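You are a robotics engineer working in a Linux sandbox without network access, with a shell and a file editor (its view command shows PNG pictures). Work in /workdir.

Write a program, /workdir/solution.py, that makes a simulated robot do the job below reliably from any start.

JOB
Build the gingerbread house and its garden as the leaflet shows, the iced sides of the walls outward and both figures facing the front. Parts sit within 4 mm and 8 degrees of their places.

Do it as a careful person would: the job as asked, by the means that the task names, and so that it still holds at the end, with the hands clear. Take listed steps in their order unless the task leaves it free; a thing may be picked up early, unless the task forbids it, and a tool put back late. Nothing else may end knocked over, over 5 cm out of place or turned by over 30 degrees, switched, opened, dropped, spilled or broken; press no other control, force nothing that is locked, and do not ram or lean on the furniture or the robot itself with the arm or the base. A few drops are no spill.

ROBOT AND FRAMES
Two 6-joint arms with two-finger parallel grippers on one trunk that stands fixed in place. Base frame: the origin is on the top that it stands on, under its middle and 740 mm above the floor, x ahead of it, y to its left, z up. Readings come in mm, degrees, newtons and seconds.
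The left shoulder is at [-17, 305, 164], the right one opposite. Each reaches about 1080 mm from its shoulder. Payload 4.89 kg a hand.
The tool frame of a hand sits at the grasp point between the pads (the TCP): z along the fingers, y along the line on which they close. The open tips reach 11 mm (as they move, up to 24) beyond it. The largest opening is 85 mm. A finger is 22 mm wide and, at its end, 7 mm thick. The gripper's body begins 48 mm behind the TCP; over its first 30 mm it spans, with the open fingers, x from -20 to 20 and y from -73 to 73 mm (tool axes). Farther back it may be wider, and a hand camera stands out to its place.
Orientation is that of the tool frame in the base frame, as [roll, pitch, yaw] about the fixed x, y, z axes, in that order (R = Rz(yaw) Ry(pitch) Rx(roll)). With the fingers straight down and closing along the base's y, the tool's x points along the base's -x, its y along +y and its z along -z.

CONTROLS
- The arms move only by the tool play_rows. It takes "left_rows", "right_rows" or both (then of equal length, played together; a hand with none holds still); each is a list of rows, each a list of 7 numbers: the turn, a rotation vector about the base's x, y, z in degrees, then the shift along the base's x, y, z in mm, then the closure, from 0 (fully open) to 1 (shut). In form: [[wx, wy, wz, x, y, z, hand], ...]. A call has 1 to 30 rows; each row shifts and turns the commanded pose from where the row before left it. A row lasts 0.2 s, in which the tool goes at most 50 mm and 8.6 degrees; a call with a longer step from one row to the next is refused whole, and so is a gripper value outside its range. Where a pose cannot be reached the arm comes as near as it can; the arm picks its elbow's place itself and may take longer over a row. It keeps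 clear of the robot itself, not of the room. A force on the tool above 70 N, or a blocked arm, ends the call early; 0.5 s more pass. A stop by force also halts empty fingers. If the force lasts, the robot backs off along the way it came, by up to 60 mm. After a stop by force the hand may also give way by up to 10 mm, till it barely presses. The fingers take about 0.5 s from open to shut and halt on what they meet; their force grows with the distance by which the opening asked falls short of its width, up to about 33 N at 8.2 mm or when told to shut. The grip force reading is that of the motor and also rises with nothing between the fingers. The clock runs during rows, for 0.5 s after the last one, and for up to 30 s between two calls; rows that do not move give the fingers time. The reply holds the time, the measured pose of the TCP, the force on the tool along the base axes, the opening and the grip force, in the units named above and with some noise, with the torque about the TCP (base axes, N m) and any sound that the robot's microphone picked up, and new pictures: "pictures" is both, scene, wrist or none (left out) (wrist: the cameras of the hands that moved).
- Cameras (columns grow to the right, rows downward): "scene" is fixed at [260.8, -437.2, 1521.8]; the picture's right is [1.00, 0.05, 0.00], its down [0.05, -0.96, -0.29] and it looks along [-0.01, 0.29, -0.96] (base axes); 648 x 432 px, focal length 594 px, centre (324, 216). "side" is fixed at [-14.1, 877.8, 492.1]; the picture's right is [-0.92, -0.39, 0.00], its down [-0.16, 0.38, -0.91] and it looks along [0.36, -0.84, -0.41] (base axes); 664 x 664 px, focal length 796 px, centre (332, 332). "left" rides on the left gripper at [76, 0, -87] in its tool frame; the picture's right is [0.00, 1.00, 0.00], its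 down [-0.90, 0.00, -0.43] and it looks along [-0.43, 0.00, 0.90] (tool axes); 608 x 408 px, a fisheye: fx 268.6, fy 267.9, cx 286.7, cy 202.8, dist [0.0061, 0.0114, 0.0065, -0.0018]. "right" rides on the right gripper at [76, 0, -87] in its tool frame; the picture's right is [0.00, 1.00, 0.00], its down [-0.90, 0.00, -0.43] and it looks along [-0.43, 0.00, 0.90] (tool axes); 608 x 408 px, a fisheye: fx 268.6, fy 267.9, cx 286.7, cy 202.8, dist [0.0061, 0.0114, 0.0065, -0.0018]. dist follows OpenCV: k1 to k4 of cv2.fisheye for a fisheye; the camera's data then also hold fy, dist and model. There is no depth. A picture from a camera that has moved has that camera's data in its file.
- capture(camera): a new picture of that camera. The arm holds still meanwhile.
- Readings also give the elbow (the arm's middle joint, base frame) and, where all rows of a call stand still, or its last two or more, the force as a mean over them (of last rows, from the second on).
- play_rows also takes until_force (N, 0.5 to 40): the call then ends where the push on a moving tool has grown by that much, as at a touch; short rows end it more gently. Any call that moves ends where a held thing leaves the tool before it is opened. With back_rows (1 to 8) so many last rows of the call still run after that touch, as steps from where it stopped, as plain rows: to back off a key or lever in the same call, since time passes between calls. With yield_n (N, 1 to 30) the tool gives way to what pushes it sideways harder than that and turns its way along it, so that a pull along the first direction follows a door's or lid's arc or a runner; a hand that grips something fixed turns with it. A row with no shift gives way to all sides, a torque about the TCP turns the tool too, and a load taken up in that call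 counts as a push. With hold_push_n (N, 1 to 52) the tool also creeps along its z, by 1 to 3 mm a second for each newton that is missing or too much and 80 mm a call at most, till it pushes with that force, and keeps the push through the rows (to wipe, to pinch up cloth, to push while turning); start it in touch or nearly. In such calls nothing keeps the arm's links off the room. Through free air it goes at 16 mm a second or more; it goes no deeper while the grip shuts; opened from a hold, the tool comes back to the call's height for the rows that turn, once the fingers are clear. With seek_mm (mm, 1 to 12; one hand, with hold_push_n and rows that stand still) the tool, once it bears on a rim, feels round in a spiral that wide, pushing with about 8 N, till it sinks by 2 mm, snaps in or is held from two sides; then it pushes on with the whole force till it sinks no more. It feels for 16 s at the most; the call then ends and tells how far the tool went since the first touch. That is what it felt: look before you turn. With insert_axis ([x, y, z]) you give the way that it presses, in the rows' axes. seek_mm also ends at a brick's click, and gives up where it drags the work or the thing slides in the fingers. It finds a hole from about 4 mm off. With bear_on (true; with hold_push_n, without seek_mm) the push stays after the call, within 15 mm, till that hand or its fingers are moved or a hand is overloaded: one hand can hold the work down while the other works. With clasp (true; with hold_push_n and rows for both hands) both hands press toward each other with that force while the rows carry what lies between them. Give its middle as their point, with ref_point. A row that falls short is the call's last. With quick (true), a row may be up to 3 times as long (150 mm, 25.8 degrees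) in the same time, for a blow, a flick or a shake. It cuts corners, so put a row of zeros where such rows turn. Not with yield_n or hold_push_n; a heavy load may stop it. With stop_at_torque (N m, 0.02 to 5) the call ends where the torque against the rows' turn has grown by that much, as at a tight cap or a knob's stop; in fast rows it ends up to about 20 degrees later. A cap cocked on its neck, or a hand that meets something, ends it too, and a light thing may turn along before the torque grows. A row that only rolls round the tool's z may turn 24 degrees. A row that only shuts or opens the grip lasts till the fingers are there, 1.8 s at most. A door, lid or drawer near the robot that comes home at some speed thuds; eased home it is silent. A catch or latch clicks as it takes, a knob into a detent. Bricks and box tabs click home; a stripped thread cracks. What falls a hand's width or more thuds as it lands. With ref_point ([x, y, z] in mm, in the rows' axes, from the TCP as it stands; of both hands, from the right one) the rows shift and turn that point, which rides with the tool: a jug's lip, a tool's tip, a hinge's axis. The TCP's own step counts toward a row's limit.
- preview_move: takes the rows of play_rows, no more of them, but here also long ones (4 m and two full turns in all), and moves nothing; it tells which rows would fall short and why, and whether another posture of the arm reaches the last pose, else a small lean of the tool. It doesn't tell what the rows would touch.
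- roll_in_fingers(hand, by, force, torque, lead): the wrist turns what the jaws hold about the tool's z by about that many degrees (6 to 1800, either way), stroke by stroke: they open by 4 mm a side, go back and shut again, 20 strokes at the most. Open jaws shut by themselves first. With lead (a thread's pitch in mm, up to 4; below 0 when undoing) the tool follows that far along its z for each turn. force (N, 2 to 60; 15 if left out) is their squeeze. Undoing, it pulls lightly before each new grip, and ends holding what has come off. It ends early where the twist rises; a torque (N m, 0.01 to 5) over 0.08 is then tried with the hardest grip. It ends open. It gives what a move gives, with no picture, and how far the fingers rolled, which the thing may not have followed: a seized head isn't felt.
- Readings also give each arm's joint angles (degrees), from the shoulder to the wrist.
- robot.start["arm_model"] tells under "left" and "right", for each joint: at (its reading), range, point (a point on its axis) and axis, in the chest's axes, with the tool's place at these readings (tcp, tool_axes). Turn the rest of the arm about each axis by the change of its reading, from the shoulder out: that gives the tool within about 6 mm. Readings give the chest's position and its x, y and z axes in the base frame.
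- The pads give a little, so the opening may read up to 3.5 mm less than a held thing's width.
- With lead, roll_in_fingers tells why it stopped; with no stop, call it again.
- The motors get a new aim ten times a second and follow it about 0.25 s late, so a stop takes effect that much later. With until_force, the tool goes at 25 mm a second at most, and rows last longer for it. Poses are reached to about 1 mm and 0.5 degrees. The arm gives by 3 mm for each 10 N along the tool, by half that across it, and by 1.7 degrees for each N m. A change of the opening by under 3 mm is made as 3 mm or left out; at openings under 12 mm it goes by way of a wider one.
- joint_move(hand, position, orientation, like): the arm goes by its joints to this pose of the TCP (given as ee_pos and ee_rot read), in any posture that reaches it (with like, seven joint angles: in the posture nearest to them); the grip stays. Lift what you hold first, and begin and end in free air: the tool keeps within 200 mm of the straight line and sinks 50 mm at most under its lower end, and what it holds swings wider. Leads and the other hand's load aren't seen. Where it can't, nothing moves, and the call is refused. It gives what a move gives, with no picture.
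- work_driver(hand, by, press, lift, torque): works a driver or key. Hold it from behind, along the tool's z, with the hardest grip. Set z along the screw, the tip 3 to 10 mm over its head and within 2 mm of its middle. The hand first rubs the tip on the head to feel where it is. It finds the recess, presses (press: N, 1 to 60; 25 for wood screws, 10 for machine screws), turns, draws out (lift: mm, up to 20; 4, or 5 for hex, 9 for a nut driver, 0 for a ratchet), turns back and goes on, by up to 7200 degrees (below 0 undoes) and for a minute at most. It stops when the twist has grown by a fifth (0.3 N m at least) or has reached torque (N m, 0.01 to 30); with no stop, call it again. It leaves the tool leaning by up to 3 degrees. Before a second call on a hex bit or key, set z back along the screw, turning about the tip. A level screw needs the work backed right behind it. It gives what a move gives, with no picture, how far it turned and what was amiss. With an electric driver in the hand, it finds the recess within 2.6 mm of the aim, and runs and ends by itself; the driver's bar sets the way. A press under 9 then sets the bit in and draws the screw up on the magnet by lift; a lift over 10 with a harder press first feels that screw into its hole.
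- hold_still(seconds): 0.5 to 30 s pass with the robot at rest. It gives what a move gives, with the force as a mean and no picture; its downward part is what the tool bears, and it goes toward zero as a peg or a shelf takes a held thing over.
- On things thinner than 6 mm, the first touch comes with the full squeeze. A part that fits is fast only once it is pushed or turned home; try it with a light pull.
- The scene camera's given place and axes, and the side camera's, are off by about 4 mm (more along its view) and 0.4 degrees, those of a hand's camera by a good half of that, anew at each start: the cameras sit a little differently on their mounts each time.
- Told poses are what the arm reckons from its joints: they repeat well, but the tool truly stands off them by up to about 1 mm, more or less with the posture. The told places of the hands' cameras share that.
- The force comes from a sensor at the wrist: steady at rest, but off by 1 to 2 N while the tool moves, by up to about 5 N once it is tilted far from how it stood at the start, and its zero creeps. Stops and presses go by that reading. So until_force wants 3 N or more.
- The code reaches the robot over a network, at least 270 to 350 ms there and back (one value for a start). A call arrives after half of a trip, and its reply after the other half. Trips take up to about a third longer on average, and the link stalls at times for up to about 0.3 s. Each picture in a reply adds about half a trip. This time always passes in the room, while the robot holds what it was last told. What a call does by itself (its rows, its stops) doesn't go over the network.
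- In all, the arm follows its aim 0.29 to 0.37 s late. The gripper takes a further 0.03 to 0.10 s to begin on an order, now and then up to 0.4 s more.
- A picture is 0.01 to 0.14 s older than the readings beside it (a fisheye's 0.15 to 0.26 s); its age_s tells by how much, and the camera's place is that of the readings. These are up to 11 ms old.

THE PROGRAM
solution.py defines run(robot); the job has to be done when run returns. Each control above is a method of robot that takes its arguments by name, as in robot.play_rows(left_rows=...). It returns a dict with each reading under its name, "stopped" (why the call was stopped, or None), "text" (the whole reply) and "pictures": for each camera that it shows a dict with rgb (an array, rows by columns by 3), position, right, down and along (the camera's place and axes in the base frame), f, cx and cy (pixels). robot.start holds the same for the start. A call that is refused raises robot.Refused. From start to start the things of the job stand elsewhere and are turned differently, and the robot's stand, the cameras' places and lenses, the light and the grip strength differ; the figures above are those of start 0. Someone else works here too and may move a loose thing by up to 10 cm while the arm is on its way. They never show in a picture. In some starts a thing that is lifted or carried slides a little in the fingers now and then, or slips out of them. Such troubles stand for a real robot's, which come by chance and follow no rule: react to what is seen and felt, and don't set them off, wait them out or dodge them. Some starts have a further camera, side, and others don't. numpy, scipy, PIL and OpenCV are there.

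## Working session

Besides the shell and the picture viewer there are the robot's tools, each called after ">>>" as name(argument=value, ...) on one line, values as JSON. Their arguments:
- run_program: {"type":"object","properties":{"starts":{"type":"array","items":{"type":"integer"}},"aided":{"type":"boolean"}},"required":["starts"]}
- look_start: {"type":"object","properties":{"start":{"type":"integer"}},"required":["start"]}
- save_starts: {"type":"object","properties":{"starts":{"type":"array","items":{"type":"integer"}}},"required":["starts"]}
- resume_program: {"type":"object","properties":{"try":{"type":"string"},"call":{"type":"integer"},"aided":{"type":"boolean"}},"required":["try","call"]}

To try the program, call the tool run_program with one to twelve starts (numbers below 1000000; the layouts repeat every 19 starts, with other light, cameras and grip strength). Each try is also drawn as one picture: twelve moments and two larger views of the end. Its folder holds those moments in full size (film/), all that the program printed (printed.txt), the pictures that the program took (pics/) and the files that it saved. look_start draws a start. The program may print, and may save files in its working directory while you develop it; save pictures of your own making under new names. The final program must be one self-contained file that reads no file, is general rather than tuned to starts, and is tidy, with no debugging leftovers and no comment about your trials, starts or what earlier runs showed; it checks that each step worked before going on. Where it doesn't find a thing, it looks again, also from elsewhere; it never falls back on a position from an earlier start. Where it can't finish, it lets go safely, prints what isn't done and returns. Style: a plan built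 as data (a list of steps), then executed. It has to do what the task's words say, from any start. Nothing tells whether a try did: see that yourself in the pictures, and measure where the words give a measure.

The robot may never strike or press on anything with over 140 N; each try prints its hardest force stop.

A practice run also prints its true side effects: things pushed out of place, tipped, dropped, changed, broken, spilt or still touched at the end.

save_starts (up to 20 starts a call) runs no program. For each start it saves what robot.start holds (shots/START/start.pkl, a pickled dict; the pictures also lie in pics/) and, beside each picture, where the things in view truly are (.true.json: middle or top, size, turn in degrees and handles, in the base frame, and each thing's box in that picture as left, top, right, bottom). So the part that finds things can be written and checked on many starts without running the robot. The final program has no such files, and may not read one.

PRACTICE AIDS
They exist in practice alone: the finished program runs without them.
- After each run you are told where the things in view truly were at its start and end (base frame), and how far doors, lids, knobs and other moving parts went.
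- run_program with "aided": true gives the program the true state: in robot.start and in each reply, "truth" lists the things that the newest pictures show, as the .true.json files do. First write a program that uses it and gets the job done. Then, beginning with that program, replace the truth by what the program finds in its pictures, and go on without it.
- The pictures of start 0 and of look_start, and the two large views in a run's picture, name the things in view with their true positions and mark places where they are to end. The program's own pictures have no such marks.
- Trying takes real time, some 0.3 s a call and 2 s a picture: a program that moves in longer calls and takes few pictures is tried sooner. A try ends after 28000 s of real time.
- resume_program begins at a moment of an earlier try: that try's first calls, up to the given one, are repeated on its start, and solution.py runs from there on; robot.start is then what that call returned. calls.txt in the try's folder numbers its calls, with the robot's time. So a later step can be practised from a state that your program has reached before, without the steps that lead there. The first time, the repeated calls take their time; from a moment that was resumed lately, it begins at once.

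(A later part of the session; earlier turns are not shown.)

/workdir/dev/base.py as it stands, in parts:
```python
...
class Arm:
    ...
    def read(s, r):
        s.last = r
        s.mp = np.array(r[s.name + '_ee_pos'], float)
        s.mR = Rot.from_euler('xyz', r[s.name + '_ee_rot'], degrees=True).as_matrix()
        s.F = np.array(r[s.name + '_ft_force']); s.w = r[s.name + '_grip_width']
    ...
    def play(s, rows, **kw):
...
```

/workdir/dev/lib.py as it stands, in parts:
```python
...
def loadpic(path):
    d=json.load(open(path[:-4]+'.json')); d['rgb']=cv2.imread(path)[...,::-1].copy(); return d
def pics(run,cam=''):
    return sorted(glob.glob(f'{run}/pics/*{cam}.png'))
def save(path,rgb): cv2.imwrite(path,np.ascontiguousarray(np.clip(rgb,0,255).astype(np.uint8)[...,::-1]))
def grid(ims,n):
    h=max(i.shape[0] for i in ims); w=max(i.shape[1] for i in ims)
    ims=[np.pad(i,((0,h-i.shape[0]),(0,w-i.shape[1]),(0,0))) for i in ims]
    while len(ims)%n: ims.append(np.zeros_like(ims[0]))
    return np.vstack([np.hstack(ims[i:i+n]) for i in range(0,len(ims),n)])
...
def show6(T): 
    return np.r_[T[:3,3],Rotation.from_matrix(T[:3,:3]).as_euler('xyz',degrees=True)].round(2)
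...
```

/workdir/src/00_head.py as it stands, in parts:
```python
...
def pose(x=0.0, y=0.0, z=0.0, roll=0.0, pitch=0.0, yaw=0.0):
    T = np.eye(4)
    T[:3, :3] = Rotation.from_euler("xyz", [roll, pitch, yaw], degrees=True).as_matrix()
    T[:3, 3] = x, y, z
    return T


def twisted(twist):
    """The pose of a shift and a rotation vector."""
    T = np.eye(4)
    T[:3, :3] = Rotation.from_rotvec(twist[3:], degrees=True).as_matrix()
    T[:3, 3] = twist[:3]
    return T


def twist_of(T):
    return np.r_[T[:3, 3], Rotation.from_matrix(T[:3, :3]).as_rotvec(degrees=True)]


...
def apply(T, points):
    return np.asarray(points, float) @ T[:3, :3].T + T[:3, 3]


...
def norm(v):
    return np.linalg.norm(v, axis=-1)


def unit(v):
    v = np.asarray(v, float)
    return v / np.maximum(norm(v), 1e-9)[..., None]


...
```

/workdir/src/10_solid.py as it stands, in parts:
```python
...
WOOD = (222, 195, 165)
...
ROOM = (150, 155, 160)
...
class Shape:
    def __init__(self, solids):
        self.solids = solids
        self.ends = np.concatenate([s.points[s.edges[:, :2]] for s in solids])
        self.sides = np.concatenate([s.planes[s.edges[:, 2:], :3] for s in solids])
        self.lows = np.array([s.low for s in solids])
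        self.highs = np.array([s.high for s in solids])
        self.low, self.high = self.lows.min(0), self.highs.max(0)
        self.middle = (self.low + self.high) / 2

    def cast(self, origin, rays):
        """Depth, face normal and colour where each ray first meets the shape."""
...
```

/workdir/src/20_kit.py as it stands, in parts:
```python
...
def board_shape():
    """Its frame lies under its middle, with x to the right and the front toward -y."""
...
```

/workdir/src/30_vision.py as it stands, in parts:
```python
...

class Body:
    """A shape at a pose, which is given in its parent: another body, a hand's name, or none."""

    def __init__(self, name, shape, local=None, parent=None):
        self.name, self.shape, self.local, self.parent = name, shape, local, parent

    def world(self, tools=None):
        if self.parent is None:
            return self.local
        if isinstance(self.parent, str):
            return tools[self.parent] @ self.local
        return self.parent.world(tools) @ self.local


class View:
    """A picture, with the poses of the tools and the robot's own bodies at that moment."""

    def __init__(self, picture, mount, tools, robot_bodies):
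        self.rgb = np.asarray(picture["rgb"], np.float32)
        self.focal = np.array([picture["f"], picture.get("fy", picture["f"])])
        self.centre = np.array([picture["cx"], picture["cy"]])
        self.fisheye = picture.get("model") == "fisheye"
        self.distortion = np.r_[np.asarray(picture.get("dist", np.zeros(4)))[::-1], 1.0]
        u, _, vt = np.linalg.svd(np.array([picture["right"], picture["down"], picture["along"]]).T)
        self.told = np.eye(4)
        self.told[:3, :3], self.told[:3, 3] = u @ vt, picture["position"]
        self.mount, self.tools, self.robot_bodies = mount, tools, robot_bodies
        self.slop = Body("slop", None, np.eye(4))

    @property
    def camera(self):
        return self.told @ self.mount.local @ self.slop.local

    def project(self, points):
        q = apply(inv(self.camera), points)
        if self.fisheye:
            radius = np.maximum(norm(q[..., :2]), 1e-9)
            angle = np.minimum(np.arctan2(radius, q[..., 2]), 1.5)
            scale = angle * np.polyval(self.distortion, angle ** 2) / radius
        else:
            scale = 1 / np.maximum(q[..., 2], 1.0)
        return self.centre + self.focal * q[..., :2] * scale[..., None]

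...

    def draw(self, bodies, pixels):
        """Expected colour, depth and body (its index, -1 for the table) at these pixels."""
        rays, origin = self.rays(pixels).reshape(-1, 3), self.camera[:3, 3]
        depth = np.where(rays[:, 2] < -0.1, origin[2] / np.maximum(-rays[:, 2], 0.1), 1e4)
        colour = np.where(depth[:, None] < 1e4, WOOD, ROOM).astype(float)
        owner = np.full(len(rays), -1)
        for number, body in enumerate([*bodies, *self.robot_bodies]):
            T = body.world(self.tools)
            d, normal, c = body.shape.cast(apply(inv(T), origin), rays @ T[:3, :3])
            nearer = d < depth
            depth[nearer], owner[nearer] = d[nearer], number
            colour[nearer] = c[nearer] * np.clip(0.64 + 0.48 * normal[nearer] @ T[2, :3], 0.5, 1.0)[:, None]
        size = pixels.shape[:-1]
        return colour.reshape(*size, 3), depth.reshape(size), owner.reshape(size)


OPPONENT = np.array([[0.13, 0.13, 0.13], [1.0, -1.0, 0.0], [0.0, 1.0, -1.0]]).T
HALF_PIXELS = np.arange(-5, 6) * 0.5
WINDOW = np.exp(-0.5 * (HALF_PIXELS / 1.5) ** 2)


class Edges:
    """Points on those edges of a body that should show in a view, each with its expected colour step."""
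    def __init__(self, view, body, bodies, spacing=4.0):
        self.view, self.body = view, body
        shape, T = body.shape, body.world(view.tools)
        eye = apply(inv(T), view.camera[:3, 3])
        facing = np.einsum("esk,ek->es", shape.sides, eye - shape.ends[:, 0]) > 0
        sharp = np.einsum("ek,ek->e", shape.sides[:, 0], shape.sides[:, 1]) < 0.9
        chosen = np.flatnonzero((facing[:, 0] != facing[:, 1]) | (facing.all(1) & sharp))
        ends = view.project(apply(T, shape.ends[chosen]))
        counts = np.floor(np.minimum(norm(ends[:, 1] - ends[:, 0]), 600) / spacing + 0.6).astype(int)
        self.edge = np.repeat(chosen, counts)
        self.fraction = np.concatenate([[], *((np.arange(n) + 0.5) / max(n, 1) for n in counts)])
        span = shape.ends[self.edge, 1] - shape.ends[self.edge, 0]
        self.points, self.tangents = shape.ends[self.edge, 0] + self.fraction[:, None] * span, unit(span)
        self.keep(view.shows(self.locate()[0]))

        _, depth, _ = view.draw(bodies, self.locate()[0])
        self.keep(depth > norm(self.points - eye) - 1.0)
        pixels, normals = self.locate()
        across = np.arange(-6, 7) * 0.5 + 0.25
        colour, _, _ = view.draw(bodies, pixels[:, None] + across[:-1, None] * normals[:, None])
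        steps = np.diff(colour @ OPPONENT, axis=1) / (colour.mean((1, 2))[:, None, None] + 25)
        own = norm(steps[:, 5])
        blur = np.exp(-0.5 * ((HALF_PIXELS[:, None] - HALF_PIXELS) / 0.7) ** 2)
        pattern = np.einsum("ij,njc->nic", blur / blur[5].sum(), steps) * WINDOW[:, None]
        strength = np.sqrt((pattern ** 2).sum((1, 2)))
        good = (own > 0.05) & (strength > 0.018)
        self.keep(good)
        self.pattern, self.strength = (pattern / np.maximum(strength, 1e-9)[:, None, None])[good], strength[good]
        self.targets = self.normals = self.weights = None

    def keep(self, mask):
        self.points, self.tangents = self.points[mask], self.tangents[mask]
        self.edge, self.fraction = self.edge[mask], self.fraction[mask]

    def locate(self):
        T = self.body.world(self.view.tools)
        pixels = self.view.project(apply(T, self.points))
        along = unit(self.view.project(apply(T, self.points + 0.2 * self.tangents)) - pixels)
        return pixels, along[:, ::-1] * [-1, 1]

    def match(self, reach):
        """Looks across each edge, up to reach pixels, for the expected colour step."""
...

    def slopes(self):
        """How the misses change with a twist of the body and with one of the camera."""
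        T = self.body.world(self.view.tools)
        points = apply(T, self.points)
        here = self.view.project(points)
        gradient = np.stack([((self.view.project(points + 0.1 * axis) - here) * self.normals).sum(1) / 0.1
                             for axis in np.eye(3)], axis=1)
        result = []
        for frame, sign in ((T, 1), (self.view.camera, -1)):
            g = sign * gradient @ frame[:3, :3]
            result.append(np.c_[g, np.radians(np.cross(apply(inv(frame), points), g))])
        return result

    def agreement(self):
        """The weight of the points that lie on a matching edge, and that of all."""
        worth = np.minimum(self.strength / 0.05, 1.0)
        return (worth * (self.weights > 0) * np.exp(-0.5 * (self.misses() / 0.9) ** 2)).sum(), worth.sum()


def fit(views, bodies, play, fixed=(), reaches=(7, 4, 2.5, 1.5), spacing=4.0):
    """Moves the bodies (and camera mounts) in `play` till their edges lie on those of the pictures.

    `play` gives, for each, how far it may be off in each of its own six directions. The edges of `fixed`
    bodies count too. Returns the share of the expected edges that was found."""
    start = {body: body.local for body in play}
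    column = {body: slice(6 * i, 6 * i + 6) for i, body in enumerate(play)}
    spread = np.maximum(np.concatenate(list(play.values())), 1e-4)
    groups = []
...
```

```bash
cd /workdir; cat > dev/t6.py <<'EOF'
exec(open('/workdir/dev/lib.py').read())
for s in range(19):
    S=pickle.load(open(f'shots/{s}/start.pkl','rb'))
    out=[]
    for h in ('left','right'):
        T=pose(*S[h+'_ee_pos'],*S[h+'_ee_rot']); v=View(S['pictures'][h],None,{},[])
        out.append(show6(inv(T)@v.told))
    print(s,S['left_ee_pos'],S['left_ee_rot'],S['right_ee_pos'],*out, S['arm_model']['left']['joints'][0]['point'] if 'joints' in S['arm_model']['left'] else '', [round(S['pictures']['left'][k],1) for k in('f','cx','cy')])
print({k:v for k,v in S['pictures']['left'].items() if k!='rgb'}); print(S['left_joint angles'],S['right_joint angles'])
EOF
python3 dev/t6.py; python3 - <<'EOF'
exec(open('/workdir/dev/lib.py').read())
ims=[]
for s in (1,2,3,5):
    S=pickle.load(open(f'shots/{s}/start.pkl','rb'))
    for c in ('scene','side'):
        v=View(S['pictures'][c],Body('m',None,np.eye(4)),{},[])
        im=v.rgb.astype(np.uint8).copy()
        for a,b,r in (((0,0,0),(0,0,60),40),((0,0,75),(60,0,75),25),((10,0,90),(-95,10,845),18)):
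            for t in np.linspace(0,1,8):
                p=np.array(a)*(1-t)+np.array(b)*t; q=v.project(p); d=norm(p-v.camera[:3,3])
                cv2.circle(im,tuple(int(x) for x in q),int(r*v.focal[0]/d),(255,0,255),1)
        ims.append(im[:432] if c=='scene' else cv2.resize(im,(432,432)))
save('tmp/a.png',np.vstack([np.hstack(ims[:4]),np.hstack(ims[4:])]))
EOF
```

```text
0 [474.7, -17.0, 279.2] [-180.0, 0.0, 180.0] [400.3, -614.7, 333.2] [ 75.5    0.8  -87.1  -25.48  -0.    90.03] [ 75.75  -0.45 -87.33 -25.43   0.03  90.08]  [268.6, 286.7, 202.8]
1 [473.8, 31.1, 288.9] [-180.0, 0.0, 180.0] [564.3, -445.4, 330.3] [ 75.8   -1.1  -87.6  -25.56   0.04  90.02] [ 76.1    0.27 -87.9  -25.54   0.04  90.02]  [268.6, 286.7, 202.8]
2 [442.9, 449.7, 295.8] [179.9, 0.1, -179.9] [550.9, -550.3, 334.5] [ 75.45   0.98 -87.33 -25.5   -0.08  90.04] [ 75.8   -0.43 -87.2  -25.55  -0.04  89.99]  [268.6, 286.7, 202.8]
3 [421.0, 620.5, 345.5] [179.9, -0.1, -180.0] [594.5, -363.0, 332.0] [ 74.75   0.55 -87.27 -25.48  -0.06  89.99] [ 75.75  -0.41 -87.63 -25.46  -0.01  89.98]  [268.6, 286.7, 202.8]
4 [436.4, 580.8, 439.2] [-179.9, 0.0, -179.9] [568.7, -471.2, 246.6] [ 75.1   -0.02 -87.1  -25.64   0.04  90.05] [ 75.75  -0.3  -87.63 -25.58   0.03  90.04]  [268.6, 286.7, 202.8]
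5 [459.8, 477.2, 256.1] [-180.0, 0.0, 180.0] [597.7, -530.9, 287.2] [ 76.6   -0.5  -87.3  -25.5    0.01  89.88] [ 75.6    0.5  -87.4  -25.55  -0.07  89.92]  [268.6, 286.7, 202.8]
6 [475.0, -5.3, 241.2] [180.0, 0.1, -180.0] [409.4, -600.9, 238.3] [ 76.75  -0.7  -87.13 -25.55  -0.14  89.96] [ 75.45   0.4  -88.13 -25.56  -0.14  89.99]  [268.6, 286.7, 202.8]
7 [474.1, 18.2, 284.6] [-180.0, -0.1, -180.0] [563.2, -500.2, 329.9] [ 76.55   0.1  -87.17 -25.52   0.02  89.96] [ 75.55  -0.02 -87.53 -25.48  -0.01  89.95]  [268.6, 286.7, 202.8]
8 [509.6, 700.8, 362.7] [180.0, 0.0, 180.0] [585.7, -355.4, 239.8] [ 74.9    0.5  -87.2  -25.45   0.11  90.02] [ 75.81  -0.17 -87.64 -25.38   0.06  90.  ]  [268.6, 286.7, 202.8]
9 [430.0, 600.8, 286.0] [-179.8, -0.1, -179.9] [540.5, -397.4, 251.4] [ 76.85  -0.07 -87.37 -25.46   0.02  89.94] [ 75.65   0.31 -87.77 -25.47   0.01  90.01]  [268.6, 286.7, 202.8]
10 [445.2, 484.1, 320.4] [180.0, 0.1, -180.0] [479.7, -369.2, 344.4] [ 75.25   0.5  -87.43 -25.45  -0.04  89.95] [ 75.75  -0.4  -87.83 -25.47  -0.06  89.96]  [268.6, 286.7, 202.8]
11 [383.1, -68.0, 290.8] [-179.9, 0.0, -179.9] [463.8, -519.6, 310.5] [ 75.4    1.08 -87.4  -25.52   0.03  90.06] [ 75.35  -0.49 -87.83 -25.49  -0.05  90.1 ]  [268.6, 286.7, 202.8]
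12 [572.3, 541.9, 251.4] [180.0, 0.0, -180.0] [549.7, -474.7, 335.6] [ 76.4   -1.1  -87.3  -25.48   0.05  89.95] [ 75.85   0.4  -87.53 -25.49   0.1   89.96]  [268.6, 286.7, 202.8]
13 [474.8, 3.4, 265.6] [180.0, 0.0, 180.0] [490.7, -556.5, 347.8] [ 76.8   -0.7  -87.3  -25.58  -0.02  90.02] [ 75.55   0.27 -87.93 -25.51   0.    89.96]  [268.6, 286.7, 202.8]
14 [512.5, 697.9, 366.4] [180.0, 0.0, -180.0] [598.9, -474.4, 252.3] [ 76.2   -0.7  -87.2  -25.37  -0.01  90.  ] [ 75.5    0.27 -87.6  -25.4   -0.02  90.02]  [268.6, 286.7, 202.8]
15 [442.0, 566.0, 431.1] [179.9, 0.0, 179.8] [584.5, -458.3, 328.6] [ 75.6    0.69 -87.1  -25.47  -0.03  90.04] [ 75.45  -0.33 -87.73 -25.46  -0.08  90.04]  [268.6, 286.7, 202.8]
16 [453.4, 474.4, 288.1] [-180.0, 0.0, 180.0] [580.6, -539.1, 348.0] [ 74.7   -0.3  -87.4  -25.5   -0.08  90.  ] [ 76.15   0.   -87.43 -25.42  -0.05  90.03]  [268.6, 286.7, 202.8]
17 [593.3, 604.4, 296.4] [180.0, 0.0, 180.0] [506.0, -419.7, 240.6] [ 76.5   -0.2  -87.2  -25.47  -0.02  90.02] [ 75.5    0.28 -87.4  -25.46  -0.01  89.97]  [268.6, 286.7, 202.8]
18 [461.3, 472.4, 289.8] [-180.0, -0.1, 179.9] [403.3, -474.5, 243.1] [ 75.85  -0.93 -87.47 -25.54  -0.03  90.02] [ 75.65   0.37 -87.73 -25.52  -0.04  89.96]  [268.6, 286.7, 202.8]
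{'position': array([385.6, 471.6, 377.4]), 'right': array([ 0.002 ,  1.    , -0.0005]), 'down': array([ 0.9031, -0.0016,  0.4295]), 'along': array([ 0.4295, -0.0014, -0.9031]), 'f': 268.6, 'cx': 286.7, 'cy': 202.8, 'fy': 267.9, 'dist': array([ 0.0061,  0.0114,  0.0065, -0.0018]), 'model': 'fisheye', 'age_s': 0.188}
[-26.7, -14.6, 0.0, 110.9, 96.2, 90.0, -26.8] [-31.7, -22.9, 0.0, 123.2, 100.4, 90.0, -31.6]
```

View /workdir/tmp/a.png

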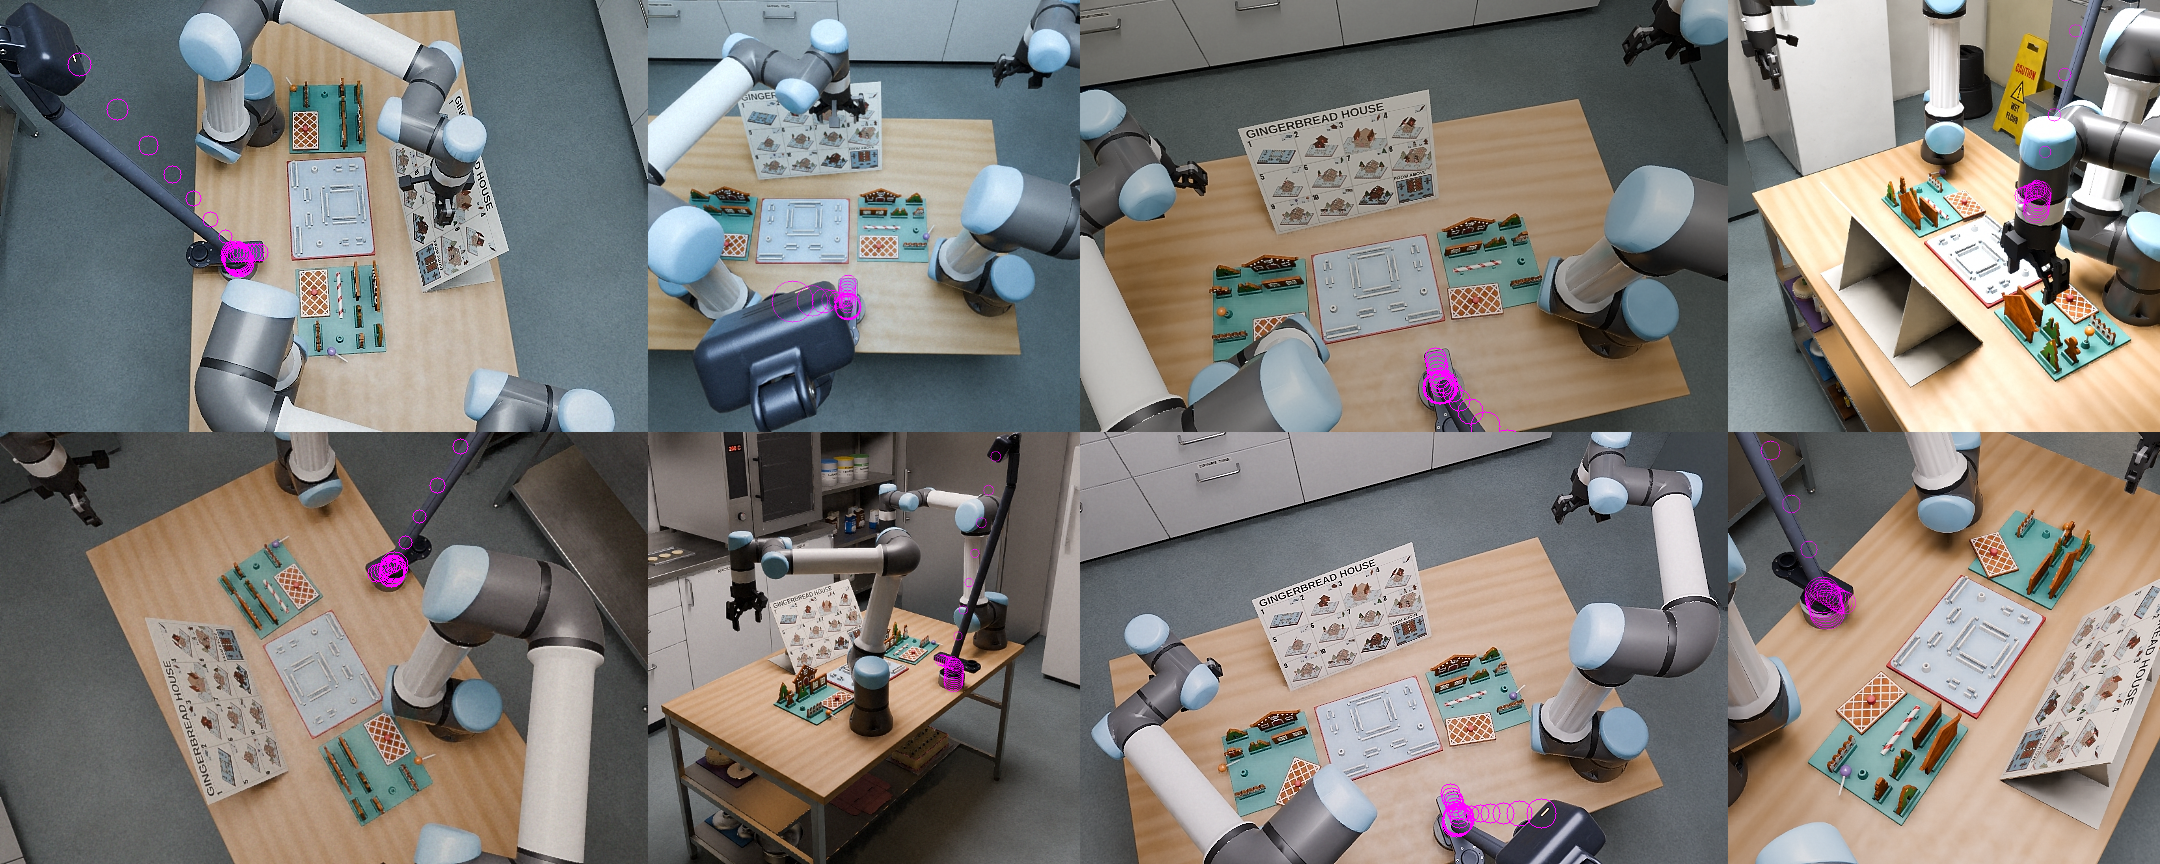

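```bash
cd /workdir; cat > dev/t7.py <<'EOF'
exec(open('/workdir/dev/lib.py').read())
run='runs/003_start17'; log=json.load(open(run+'/log.json')); P=pics(run)[4:]
def tool(i,h):
    k=h[0].upper(); T=np.eye(4);T[:3,3]=log[i][k][0];T[:3,:3]=log[i][k][1];return T
for i in list(range(13))+[15,25,26,27,30,32,33,39,40,60,61]:
    h=log[i]['cam']; v=View(loadpic(P[i]),None,{},[]); print(i,h,show6(inv(tool(i,h))@v.told))
NOM=pose(76,0,-87.4,-25.5,0,90)
for mode in ('told','tool'):
    M={h:Body(h,None,np.eye(4)) for h in ('left','right')}
    V=[View(loadpic(P[i]),M[log[i]['cam']],{},[]) for i in range(10)]
    if mode=='tool':
        for i,v in enumerate(V): v.told=tool(i,log[i]['cam'])@NOM
    board=Body('board',board_shape(),pickle.load(open('tmp/cal17.pkl','rb'))[1])
    board.local=pose(306,150,0,yaw=-92)
    ms=[3,3,3,.2,.2,.2]
    s=fit(V,[board],{board:[3,3,0,0,0,3],M['left']:ms,M['right']:ms,**{v.slop:[.5,.5,.5,.15,.15,.15] for v in V}},reaches=(10,7,4,2.5,1.5))
    print(mode,s,show6(board.local),[show6(m.local) for m in M.values()])
    for v in V: print('   ',show6(v.slop.local))
EOF
python3 dev/t7.py
```

```text
0 left [ 76.57   0.01 -87.15 -25.47  -0.2   89.98]
1 left [ 75.87   1.26 -87.24 -25.44  -0.02  90.06]
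2 left [ 75.83  -0.91 -87.06 -25.58   0.03  90.  ]
3 left [ 76.12   0.36 -87.28 -25.39  -0.02  90.08]
4 left [ 74.62  -0.2  -87.23 -25.51   0.    89.94]
5 right [ 75.4    0.2  -87.35 -25.5    0.09  89.98]
6 right [ 75.44  -0.09 -87.63 -25.47   0.03  90.08]
7 right [ 75.75   0.09 -87.68 -25.48  -0.04  89.84]
8 right [ 75.29   0.29 -87.78 -25.41  -0.04  90.01]
9 right [ 75.51  -0.18 -87.33 -25.51   0.07  90.03]
10 left [ 75.49  -1.86 -86.56 -25.56   0.07  89.91]
11 left [ 75.39  -1.86 -86.38 -25.56   0.05  89.91]
12 right [ 75.44   0.13 -87.6  -25.47  -0.05  89.89]
15 right [ 75.39   0.03 -87.66 -25.46   0.07  90.13]
25 right [ 75.25  -0.03 -88.13 -25.49  -0.03  90.05]
26 right [ 75.25  -0.03 -87.63 -25.5   -0.01  90.03]
27 right [ 75.55  -0.28 -87.13 -25.49   0.08  90.06]
30 right [ 75.48  -0.84 -87.59 -25.41   0.01  89.48]
32 right [ 75.55   0.26 -87.87 -25.51  -0.04  90.02]
33 right [ 75.1    0.06 -87.6  -25.42  -0.03  90.03]
39 right [ 75.25  -0.05 -87.67 -25.5   -0.07  90.04]
40 right [ 75.3   -0.2  -87.6  -25.39   0.02  90.03]
60 right [ 75.35   0.05 -87.57 -25.47  -0.07  90.04]
61 right [ 75.25  -0.4  -87.77 -25.46   0.02  90.05]
told 0.8887688119472682 [305.   149.92  -0.    -0.    -0.   -91.91] [array([ 1.98,  0.11, -3.3 , -0.15,  0.03, -0.13]), array([ 1.82,  0.59,  2.99, -0.13, -0.12,  0.13])]
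    [ 0.26  0.27 -0.12 -0.1   0.07 -0.  ]
    [-0.47  0.29  0.07 -0.05 -0.09 -0.12]
    [ 0.4  -0.21 -0.16  0.07  0.05  0.04]
    [ 0.02  0.15  0.46 -0.12  0.03 -0.03]
    [-0.16 -0.49 -0.34  0.12 -0.04  0.04]
    [-0.22 -0.26 -0.44  0.07 -0.05  0.04]
    [ 0.38 -0.15 -0.13 -0.01  0.08  0.01]
    [-0.22  0.31  0.16  0.01 -0.1   0.04]
    [-0.5   0.14  0.27 -0.03 -0.06 -0.01]
    [ 0.61 -0.03  0.23 -0.1   0.07 -0.  ]
tool 0.8889310734625845 [305.38 149.98  -0.     0.    -0.   -91.91] [array([ 2.08,  0.27, -3.  , -0.14, -0.  , -0.14]), array([ 1.87,  1.14,  3.09, -0.11, -0.09,  0.13])]
    [ 0.06  0.08 -0.32 -0.04 -0.02 -0.08]
    [-0.05  0.22 -0.03 -0.01 -0.01 -0.05]
    [ 0.16 -0.23 -0.09  0.01  0.02  0.05]
    [ 0.05  0.    0.43 -0.05  0.01  0.02]
    [-0.16 -0.06 -0.08  0.02  0.   -0.01]
    [-0.05 -0.09 -0.22  0.01  0.01  0.05]
    [ 0.06 -0.07 -0.17 -0.01 -0.    0.07]
    [-0.02  0.14 -0.07  0.03 -0.05 -0.1 ]
    [-0.2   0.27  0.25 -0.01 -0.06  0.01]
    [ 0.27 -0.21  0.29 -0.09  0.05  0.04]
```

```bash
cd /workdir; cp -r src tmp/src_v1; python3 - <<'EOF'
import re
s=open('src/30_vision.py').read()
a=s.index('class Body:'); b=s.index('    def project(self, points):')
s=s[:a]+'''class Body:
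    """A shape, or a mere frame, at a pose that is given in its parent or else in the base frame."""

    def __init__(self, name, shape=None, local=None, parent=None):
        self.name, self.shape, self.local, self.parent = name, shape, local, parent

    @property
    def world(self):
        return self.parent.world @ self.local if self.parent else self.local

    def chain(self):
        return [self, *(self.parent.chain() if self.parent else ())]

    def put(self, world, parent=None):
        self.local, self.parent = inv(parent.world) @ world if parent else world, parent


class View:
    """A picture from a hand's camera. `balls` stand for the robot, which hides a part of the scene."""

    def __init__(self, picture, hand, mount, balls):
        self.rgb = np.asarray(picture["rgb"], np.float32)
        self.focal = np.array([picture["f"], picture.get("fy", picture["f"])])
        self.centre = np.array([picture["cx"], picture["cy"]])
        self.fisheye = picture.get("model") == "fisheye"
        self.distortion = np.r_[np.asarray(picture.get("dist", np.zeros(4)))[::-1], 1.0]
        self.hand, self.mount = hand, mount
        self.robot_depth = self.depth_of(balls)

    @property
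    def camera(self):
        return self.hand.local @ self.mount.local

    def depth_of(self, balls):
        image = np.full(self.rgb.shape[:2], 1e5, np.float32)
        eye, axis = self.camera[:3, 3], self.camera[:3, 2]
        turn = np.arange(12)[:, None] * np.pi / 6
        for ball in balls[np.argsort(-norm(balls[:, :3] - eye))]:
            distance, ray = norm(ball[:3] - eye), unit(ball[:3] - eye)
            if distance > 1.3 * ball[3] and ray @ axis > 0.2:
                side = unit(np.cross(ray, axis + 1e-3))
                rim = np.cos(turn) * side + np.sin(turn) * np.cross(ray, side)
                outline = self.project(eye + 100 * (ray + rim * math.tan(math.asin(ball[3] / distance))))
                cv2.fillConvexPoly(image, np.round(outline).astype(np.int32), float(distance - ball[3]))
        return image

'''+s[b:]
a=s.index('    def draw(self, bodies, pixels):'); b=s.index('OPPONENT =')
s=s[:a]+'''    def draw(self, bodies, pixels):
        """Expected colour and depth at these pixels, and whether the robot shows there."""
        rays, origin = self.rays(pixels).reshape(-1, 3), self.camera[:3, 3]
        depth = np.where(rays[:, 2] < -0.1, origin[2] / np.maximum(-rays[:, 2], 0.1), 1e4)
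        colour = np.where(depth[:, None] < 1e4, WOOD, ROOM).astype(float)
        for body in bodies:
            T = body.world
            d, normal, c = body.shape.cast(apply(inv(T), origin), rays @ T[:3, :3])
            nearer = d < depth
            depth[nearer] = d[nearer]
            colour[nearer] = c[nearer] * np.clip(0.64 + 0.48 * normal[nearer] @ T[2, :3], 0.5, 1.0)[:, None]
        size = pixels.shape[:-1]
        return colour.reshape(*size, 3), depth.reshape(size), look_up(self.robot_depth, pixels) < depth.reshape(size)


def look_up(image, pixels):
    column, row = np.moveaxis(np.round(pixels).astype(int), -1, 0)
    return image[np.clip(row, 0, image.shape[0] - 1), np.clip(column, 0, image.shape[1] - 1)]


'''+s[b:]
s=s.replace('body.world(view.tools)','body.world').replace('self.body.world(self.view.tools)','self.body.world')
s=s.replace('''        _, depth, _ = view.draw(bodies, self.locate()[0])
        self.keep(depth > norm(self.points - eye) - 1.0)''','''        _, depth, _ = view.draw(bodies, self.locate()[0])
        self.keep(depth > norm(self.points - eye) - 1.0)''')
s=s.replace("colour, _, _ = view.draw(bodies, pixels[:, None]","colour, _, hidden = view.draw(bodies, pixels[:, None]")
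s=s.replace("good = (own > 0.05) & (strength > 0.018)","good = (own > 0.05) & (strength > 0.018) & ~hidden.any(1)")
a=s.index('    def slopes(self):'); b=s.index('    def agreement(self):')
s=s[:a]+'''    def slopes(self):
        """How the misses change with a twist of each frame that carries the body or the camera."""
        points = apply(self.body.world, self.points)
        here = self.view.project(points)
        gradient = np.stack([((self.view.project(points + 0.1 * axis) - here) * self.normals).sum(1) / 0.1
                             for axis in np.eye(3)], axis=1)
        links = [(link, link.world, 1) for link in self.body.chain()]
        links += [(self.view.hand, self.view.hand.local, -1), (self.view.mount, self.view.camera, -1)]
        result = []
        for link, frame, sign in links:
            g = sign * gradient @ frame[:3, :3]
            result.append((link, np.c_[g, np.radians(np.cross(apply(inv(frame), points), g))]))
        return result

'''+s[b:]
a=s.index('def fit(views')
s=s[:a]+'''def fit(views, bodies, shown, play, reaches=(7, 4, 2.5, 1.5), spacing=4.0):
    """Moves the frames in `play` till the edges of the `shown` bodies lie on those of the pictures.

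    `play` gives for each frame how far it may be off in each of its own six directions. Returns for each
    shown body the share of its expected edges that was found."""
    start = {link: link.local for link in play}
    column = {link: slice(6 * i, 6 * i + 6) for i, link in enumerate(play)}
    spread = np.maximum(np.concatenate([[], *play.values()]), 1e-4)
    groups = []
    for stage, reach in enumerate(reaches):
        if stage in (0, len(reaches) - 2):
            groups = [Edges(view, body, bodies, spacing) for view in views for body in shown]
        for edges in groups:
            edges.match(reach)
        slopes = [np.zeros((len(edges.points), len(spread))) for edges in groups]
        for edges, J in zip(groups, slopes):
            for link, slope in edges.slopes():
                if link in play:
                    J[:, column[link]] += slope
        for scale in (0.6 * reach, 0.35 * reach, 0.25 * reach) if play else ():
            away = np.concatenate([twist_of(inv(start[link]) @ link.local) for link in play])
            normal, pull = np.diag(spread ** -2.0), -away / spread ** 2
            for edges, J in zip(groups, slopes):
                misses = edges.misses()
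                weights = edges.weights / (1 + (misses / scale) ** 2) ** 2
                normal += J.T @ (J * weights[:, None])
                pull -= J.T @ (weights * misses)
            change = np.linalg.solve(normal, pull)
            for link in play:
                link.local = link.local @ twisted(change[column[link]])
    sums = {body: np.sum([edges.agreement() for edges in groups if edges.body is body], axis=0) for body in shown}
    return {body: found / (expected + 3) for body, (found, expected) in sums.items()}


'''
open('src/30_vision.py','w').write(s)
EOF
cat > src/40_robot.py <<'EOF'
# ----------------------------------------------------------------------------
# The robot: kinematics, and rows of (x, y, z, radius) balls that stand for its parts
# ----------------------------------------------------------------------------

SHOULDER = np.array([60.0, 420.0, 164.0])
UPPER_ARM, FOREARM, WRIST_OFFSET, WRIST_LINK, HAND_LENGTH = 425.0, 392.0, 134.0, 100.0, 242.0
JOINT_LOW = np.array([-160.0, -85.0, 20.0, -55.0, 22.0, -168.0])
JOINT_HIGH = np.array([160.0, 100.0, 161.0, 262.0, 158.0, 168.0])
CAMERA_MOUNT = pose(76, 0, -87.4, -25.5, 0, 90)
WIDE_OPEN = 85.0


def about(axis, degrees):
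    """A stack of rotation matrices about one axis."""
    c, s = np.cos(np.radians(degrees)), np.sin(np.radians(degrees))
    R = np.tile(np.eye(3), (len(c), 1, 1))
    i, j = (axis + 1) % 3, (axis + 2) % 3
    R[:, i, i], R[:, i, j], R[:, j, i], R[:, j, j] = c, -s, s, c
    return R


def joints_at(side, tools):
    """Joint angles for a stack of tool poses; not a number where a pose is out of reach."""
    mirror = np.diag([1.0, side, 1.0, 1.0])
    tools = mirror @ np.reshape(tools, (-1, 4, 4)) @ mirror
    wrist = tools[:, :3, 3] - HAND_LENGTH * tools[:, :3, 2] - SHOULDER
    with np.errstate(invalid="ignore"):
        swing = np.degrees(np.arctan2(wrist[:, 1], wrist[:, 0]) + np.arcsin(WRIST_OFFSET / norm(wrist[:, :2])))
        swing = (swing + 180) % 360 - 180
        back = about(2, -swing)
        R, wrist = back @ tools[:, :3, :3], np.einsum("kij,kj->ki", back, wrist)
        lean, bend = np.degrees(np.arctan2(-R[:, 0, 2], -R[:, 2, 2])), np.degrees(np.arccos(-R[:, 1, 2]))
        wrist = wrist - WRIST_LINK * about(1, lean)[:, :, 0]
        elbow = np.arccos((wrist[:, 0] ** 2 + wrist[:, 2] ** 2 - UPPER_ARM ** 2 - FOREARM ** 2) / (2 * UPPER_ARM * FOREARM))
        lift = np.arctan2(wrist[:, 0], wrist[:, 2]) - np.arctan2(FOREARM * np.sin(elbow), UPPER_ARM + FOREARM * np.cos(elbow))
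        rest = about(0, 90 - bend) @ about(1, -lean) @ R @ FINGERS_DOWN[:3, :3]
        lift, elbow, roll = np.degrees([lift, elbow, np.arctan2(rest[:, 1, 0], rest[:, 0, 0])])
        joints = np.stack([-swing, lift, elbow, lift + elbow - lean, bend, roll], axis=1)
        joints[~((joints > JOINT_LOW) & (joints < JOINT_HIGH)).all(1)] = np.nan
    return joints


def skeleton(side, joints):
    """The corner points of the arm, from its foot to its hand, and the tool's pose, for a stack of joint angles."""
    swing, lift, elbow, wrist, bend, roll = np.reshape(joints, (-1, 6)).T
    plane = about(2, -swing)
    across = plane[:, :, 1]
    leaned = plane @ about(1, lift + elbow - wrist)
    R = leaned @ about(0, bend - 90) @ about(2, roll) @ FINGERS_DOWN[:3, :3]
    links = [0 * across + SHOULDER * [1, 1, 0], 0 * across + SHOULDER * UP, -138 * across,
             UPPER_ARM * (plane @ about(1, lift))[:, :, 2], 131 * across,
             FOREARM * (plane @ about(1, lift + elbow))[:, :, 2], (7 - WRIST_OFFSET) * across,
             WRIST_LINK * leaned[:, :, 0], 115 * R[:, :, 2]]
    points = np.cumsum(np.stack(links, axis=1), axis=1)
    tools = np.tile(np.eye(4), (len(R), 1, 1))
    tools[:, :3, :3], tools[:, :3, 3] = R, points[:, -2] + HAND_LENGTH * R[:, :, 2]
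    mirror = np.diag([1.0, side, 1.0, 1.0])
    return points * [1, side, 1], mirror @ tools @ mirror


def rod(a, b, radius, count):
    return np.c_[np.linspace(a, b, count), np.full(count, radius)]


def carried(poses, balls):
    """The balls, riding with each of a stack of poses."""
    centres = balls[:, :3] @ np.swapaxes(poses[:, :3, :3], 1, 2) + poses[:, None, :3, 3]
    return np.concatenate([centres, np.broadcast_to(balls[:, 3:], (*centres.shape[:2], 1))], axis=2)


LINK_RADII = np.array([72.0, 72.0, 56.0, 68.0, 50.0, 52.0, 52.0, 46.0])
LINK_COUNTS = np.array([4, 4, 12, 4, 12, 4, 4, 5])
LINK_OF_BALL = np.repeat(np.arange(8), LINK_COUNTS)
ALONG_LINK = np.concatenate([np.linspace(0, 1, count) for count in LINK_COUNTS])[:, None]
MAST = np.concatenate([rod((-70, 0, 60), (45, 0, 60), 45, 5), rod((-30, 0, 90), (-180, 0, 800), 26, 28),
                       rod((-130, -40, 850), (-130, 40, 850), 75, 3)])
HAND_BULK = np.concatenate([rod((0, -38, -8), (0, 38, -8), 32, 3), rod((0, -40, -65), (0, 40, -65), 38, 3),
                            rod((-15, 0, -105), (62, 0, -105), 42, 3)])


def link_balls(points):
    centres = points[:, LINK_OF_BALL] * (1 - ALONG_LINK) + points[:, LINK_OF_BALL + 1] * ALONG_LINK
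    return np.concatenate([centres, np.broadcast_to(LINK_RADII[LINK_OF_BALL, None], (*centres.shape[:2], 1))], axis=2)


def finger_reach(opening):
    """How far the fingertips stand beyond the tool's origin."""
    return 24.5 - 13 * ((opening - 13) / 72) ** 2


def closure_for(opening):
    return float(np.interp(opening, [0, 8.9, 25.1, 42.4, 85.2], [1, 0.9, 0.7, 0.5, 0]))


def hand_balls(opening):
    """The gripper and its camera in the tool frame."""
    half, tip = opening / 2, finger_reach(opening)
    finger = [rod((x, half + 3.5, tip - 3.5), (x, half + 3.5, tip - 34), 3.6, 7) for x in (-7.7, -2.6, 2.6, 7.7)]
    for x in (-1, 1):
        finger += [rod((2 * x, half + 7, tip - 13), (4 * x, half + 7, tip - 38), 6.5, 5),
                   rod((5 * x, half + 20, tip - 50), (6 * x, 58, -76), 14, 5),
                   rod((12 * x, half + 10, tip - 48), (12 * x, 14, -58), 8.5, 4)]
    finger = np.concatenate(finger)
    return np.concatenate([finger, finger * [1, -1, 1, 1], rod((0, -36, -72), (0, 36, -72), 24, 5),
                           rod((0, 0, -108), (0, 0, -130), 42, 2), rod((-36, 0, -96), (-36, 0, -112), 22, 2),
                           rod((40, 0, -120), (68, 0, -112), 14, 3), rod((78, -4, -99), (78, 4, -99), 22, 2)])


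def outline_balls(shape):
    """Small balls along the edges of a shape."""
    edges = np.concatenate([s.points[s.edges[:, :2]] for s in shape.solids if s.hard])
    points = np.concatenate([np.linspace(a, b, int(norm(b - a) / 4) + 2) for a, b in edges])
    _, first = np.unique(np.round(points / 5), axis=0, return_index=True)
    return np.c_[points[first], np.full(len(first), 0.5)]


def room_among(balls, bodies, enough=30.0):
    """For each of a stack of sets of balls, the room that it keeps from the table and the bodies."""
    room = np.minimum((balls[..., 2] - balls[..., 3]).min(1), enough)
    owner, balls = np.repeat(np.arange(len(balls)), balls.shape[1]), balls.reshape(-1, 4)

    def outside(points, box):
        return norm(np.maximum(np.maximum(box.low - points, points - box.high), 0))

    low = balls[:, 2] - balls[:, 3]
    for body in bodies:
        T = body.world
        index = np.flatnonzero(low < apply(T, body.shape.middle)[2] + body.shape.radius + enough)
        points = apply(inv(T), balls[index, :3])
        near = outside(points, body.shape) - balls[index, 3] < enough
        points, index = points[near], index[near]
        for solid in body.shape.solids if len(index) else ():
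            if solid.hard:
                distance = outside(points, solid)
                near = np.flatnonzero(distance - balls[index, 3] < room[owner[index]])
                beyond = (points[near] @ solid.planes[:, :3].T + solid.planes[:, 3]).max(1)
                np.minimum.at(room, owner[index[near]], np.maximum(distance[near], beyond) - balls[index[near], 3])
    return room


def room_between(these, those):
    """The same for two stacks of sets of balls."""
    offsets = these[:, :, None, :3] - those[:, None, :, :3]
    return (norm(offsets) - these[:, :, None, 3] - those[:, None, :, 3]).min((1, 2))


EOF
python3 - <<'EOF'
s=open('/workdir/src/10_solid.py').read()
s=s.replace("self.middle = (self.low + self.high) / 2\n","self.middle, self.radius = (self.low + self.high) / 2, norm(self.high - self.low) / 2\n")
open('/workdir/src/10_solid.py','w').write(s)
EOF
cat > dev/t8.py <<'EOF'
exec(open('/workdir/dev/lib.py').read())
run='runs/003_start17'; log=json.load(open(run+'/log.json')); P=pics(run)[4:]
def tool(i,h):
    k=h[0].upper(); T=np.eye(4);T[:3,3]=log[i][k][0];T[:3,:3]=log[i][k][1];return T
M={'left':CAMERA_MOUNT@pose(2.08,.27,-3,-.14,0,-.14),'right':CAMERA_MOUNT@pose(1.87,1.14,3.09,-.11,-.09,.13)}
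for s in range(19):
    S=pickle.load(open(f'shots/{s}/start.pkl','rb'))
    for h,sd in (('left',1),('right',-1)):
        q=np.delete(S[h+'_joint angles'],2); T=pose(*S[h+'_ee_pos'],*S[h+'_ee_rot'])
        print(np.round(gap(skeleton(sd,q)[1][0],T),1),np.abs(joints_at(sd,T)[0]-q).max().round(2),end='; ')
ims=[]
for i in (10,11,16,17,12,18,30,35,3):
    balls=[MAST]
    for h,sd in (('left',1),('right',-1)):
        T=tool(i,h); q=joints_at(sd,T); pts,TT=skeleton(sd,q)
        balls+=[link_balls(pts)[0],carried(T[None],hand_balls(log[i][h[0].upper()][2]))[0]]
    h=log[i]['cam']; t=time.time(); balls=np.concatenate(balls); balls=balls[~np.isnan(balls).any(1)]
    v=View(loadpic(P[i]),Body('h',None,tool(i,h)),Body('m',None,M[h]),balls); print(time.time()-t,len(balls))
    im=(255*(v.rgb/255)**0.6).astype(np.uint8); c,_=cv2.findContours((v.robot_depth<1e4).astype(np.uint8),cv2.RETR_LIST,cv2.CHAIN_APPROX_NONE); cv2.drawContours(im,c,-1,(255,0,255),1); ims.append(im)
save('tmp/a.png',grid(ims,3))
EOF
python3 dev/t8.py
```

```text
[0.6 0.1] 0.08; [0.4 0. ] 0.09; [0.3 0. ] 0.03; [0.5 0. ] 0.05; [0.3 0.1] 0.08; [0.5 0.1] 0.07; [0.4 0. ] 0.05; [0.6 0.1] 0.06; [0.2 0.1] 0.09; [0.3 0.1] 0.06; [0.5 0. ] 0.06; [0.8 0.1] 0.08; [0.7 0.1] 0.07; [0.3 0.1] 0.07; [0.2 0.1] 0.05; [0.5 0.1] 0.05; [0.6 0. ] 0.06; [0.3 0.1] 0.09; [0.3 0. ] 0.03; [0.5 0. ] 0.05; [0.6 0.1] 0.12; [0.5 0. ] 0.07; [0.6 0.1] 0.07; [0.4 0.1] 0.07; [0.7 0.1] 0.07; [0.6 0.1] 0.06; [0.6 0. ] 0.09; [0.8 0.1] 0.1; [0.3 0. ] 0.04; [0.6 0.1] 0.06; [0.4 0.1] 0.1; [0.5 0.1] 0.07; [0.2 0. ] 0.03; [0.6 0. ] 0.06; [0.3 0. ] 0.05; [0.5 0.1] 0.06; [0.6 0. ] 0.06; [0.5 0.1] 0.06; 0.04012632369995117 386
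0.036760807037353516 386
0.037387847900390625 386
0.03648805618286133 386
0.024701833724975586 386
0.03284645080566406 386
0.03225874900817871 386
0.03630375862121582 386
0.022182703018188477 386
```

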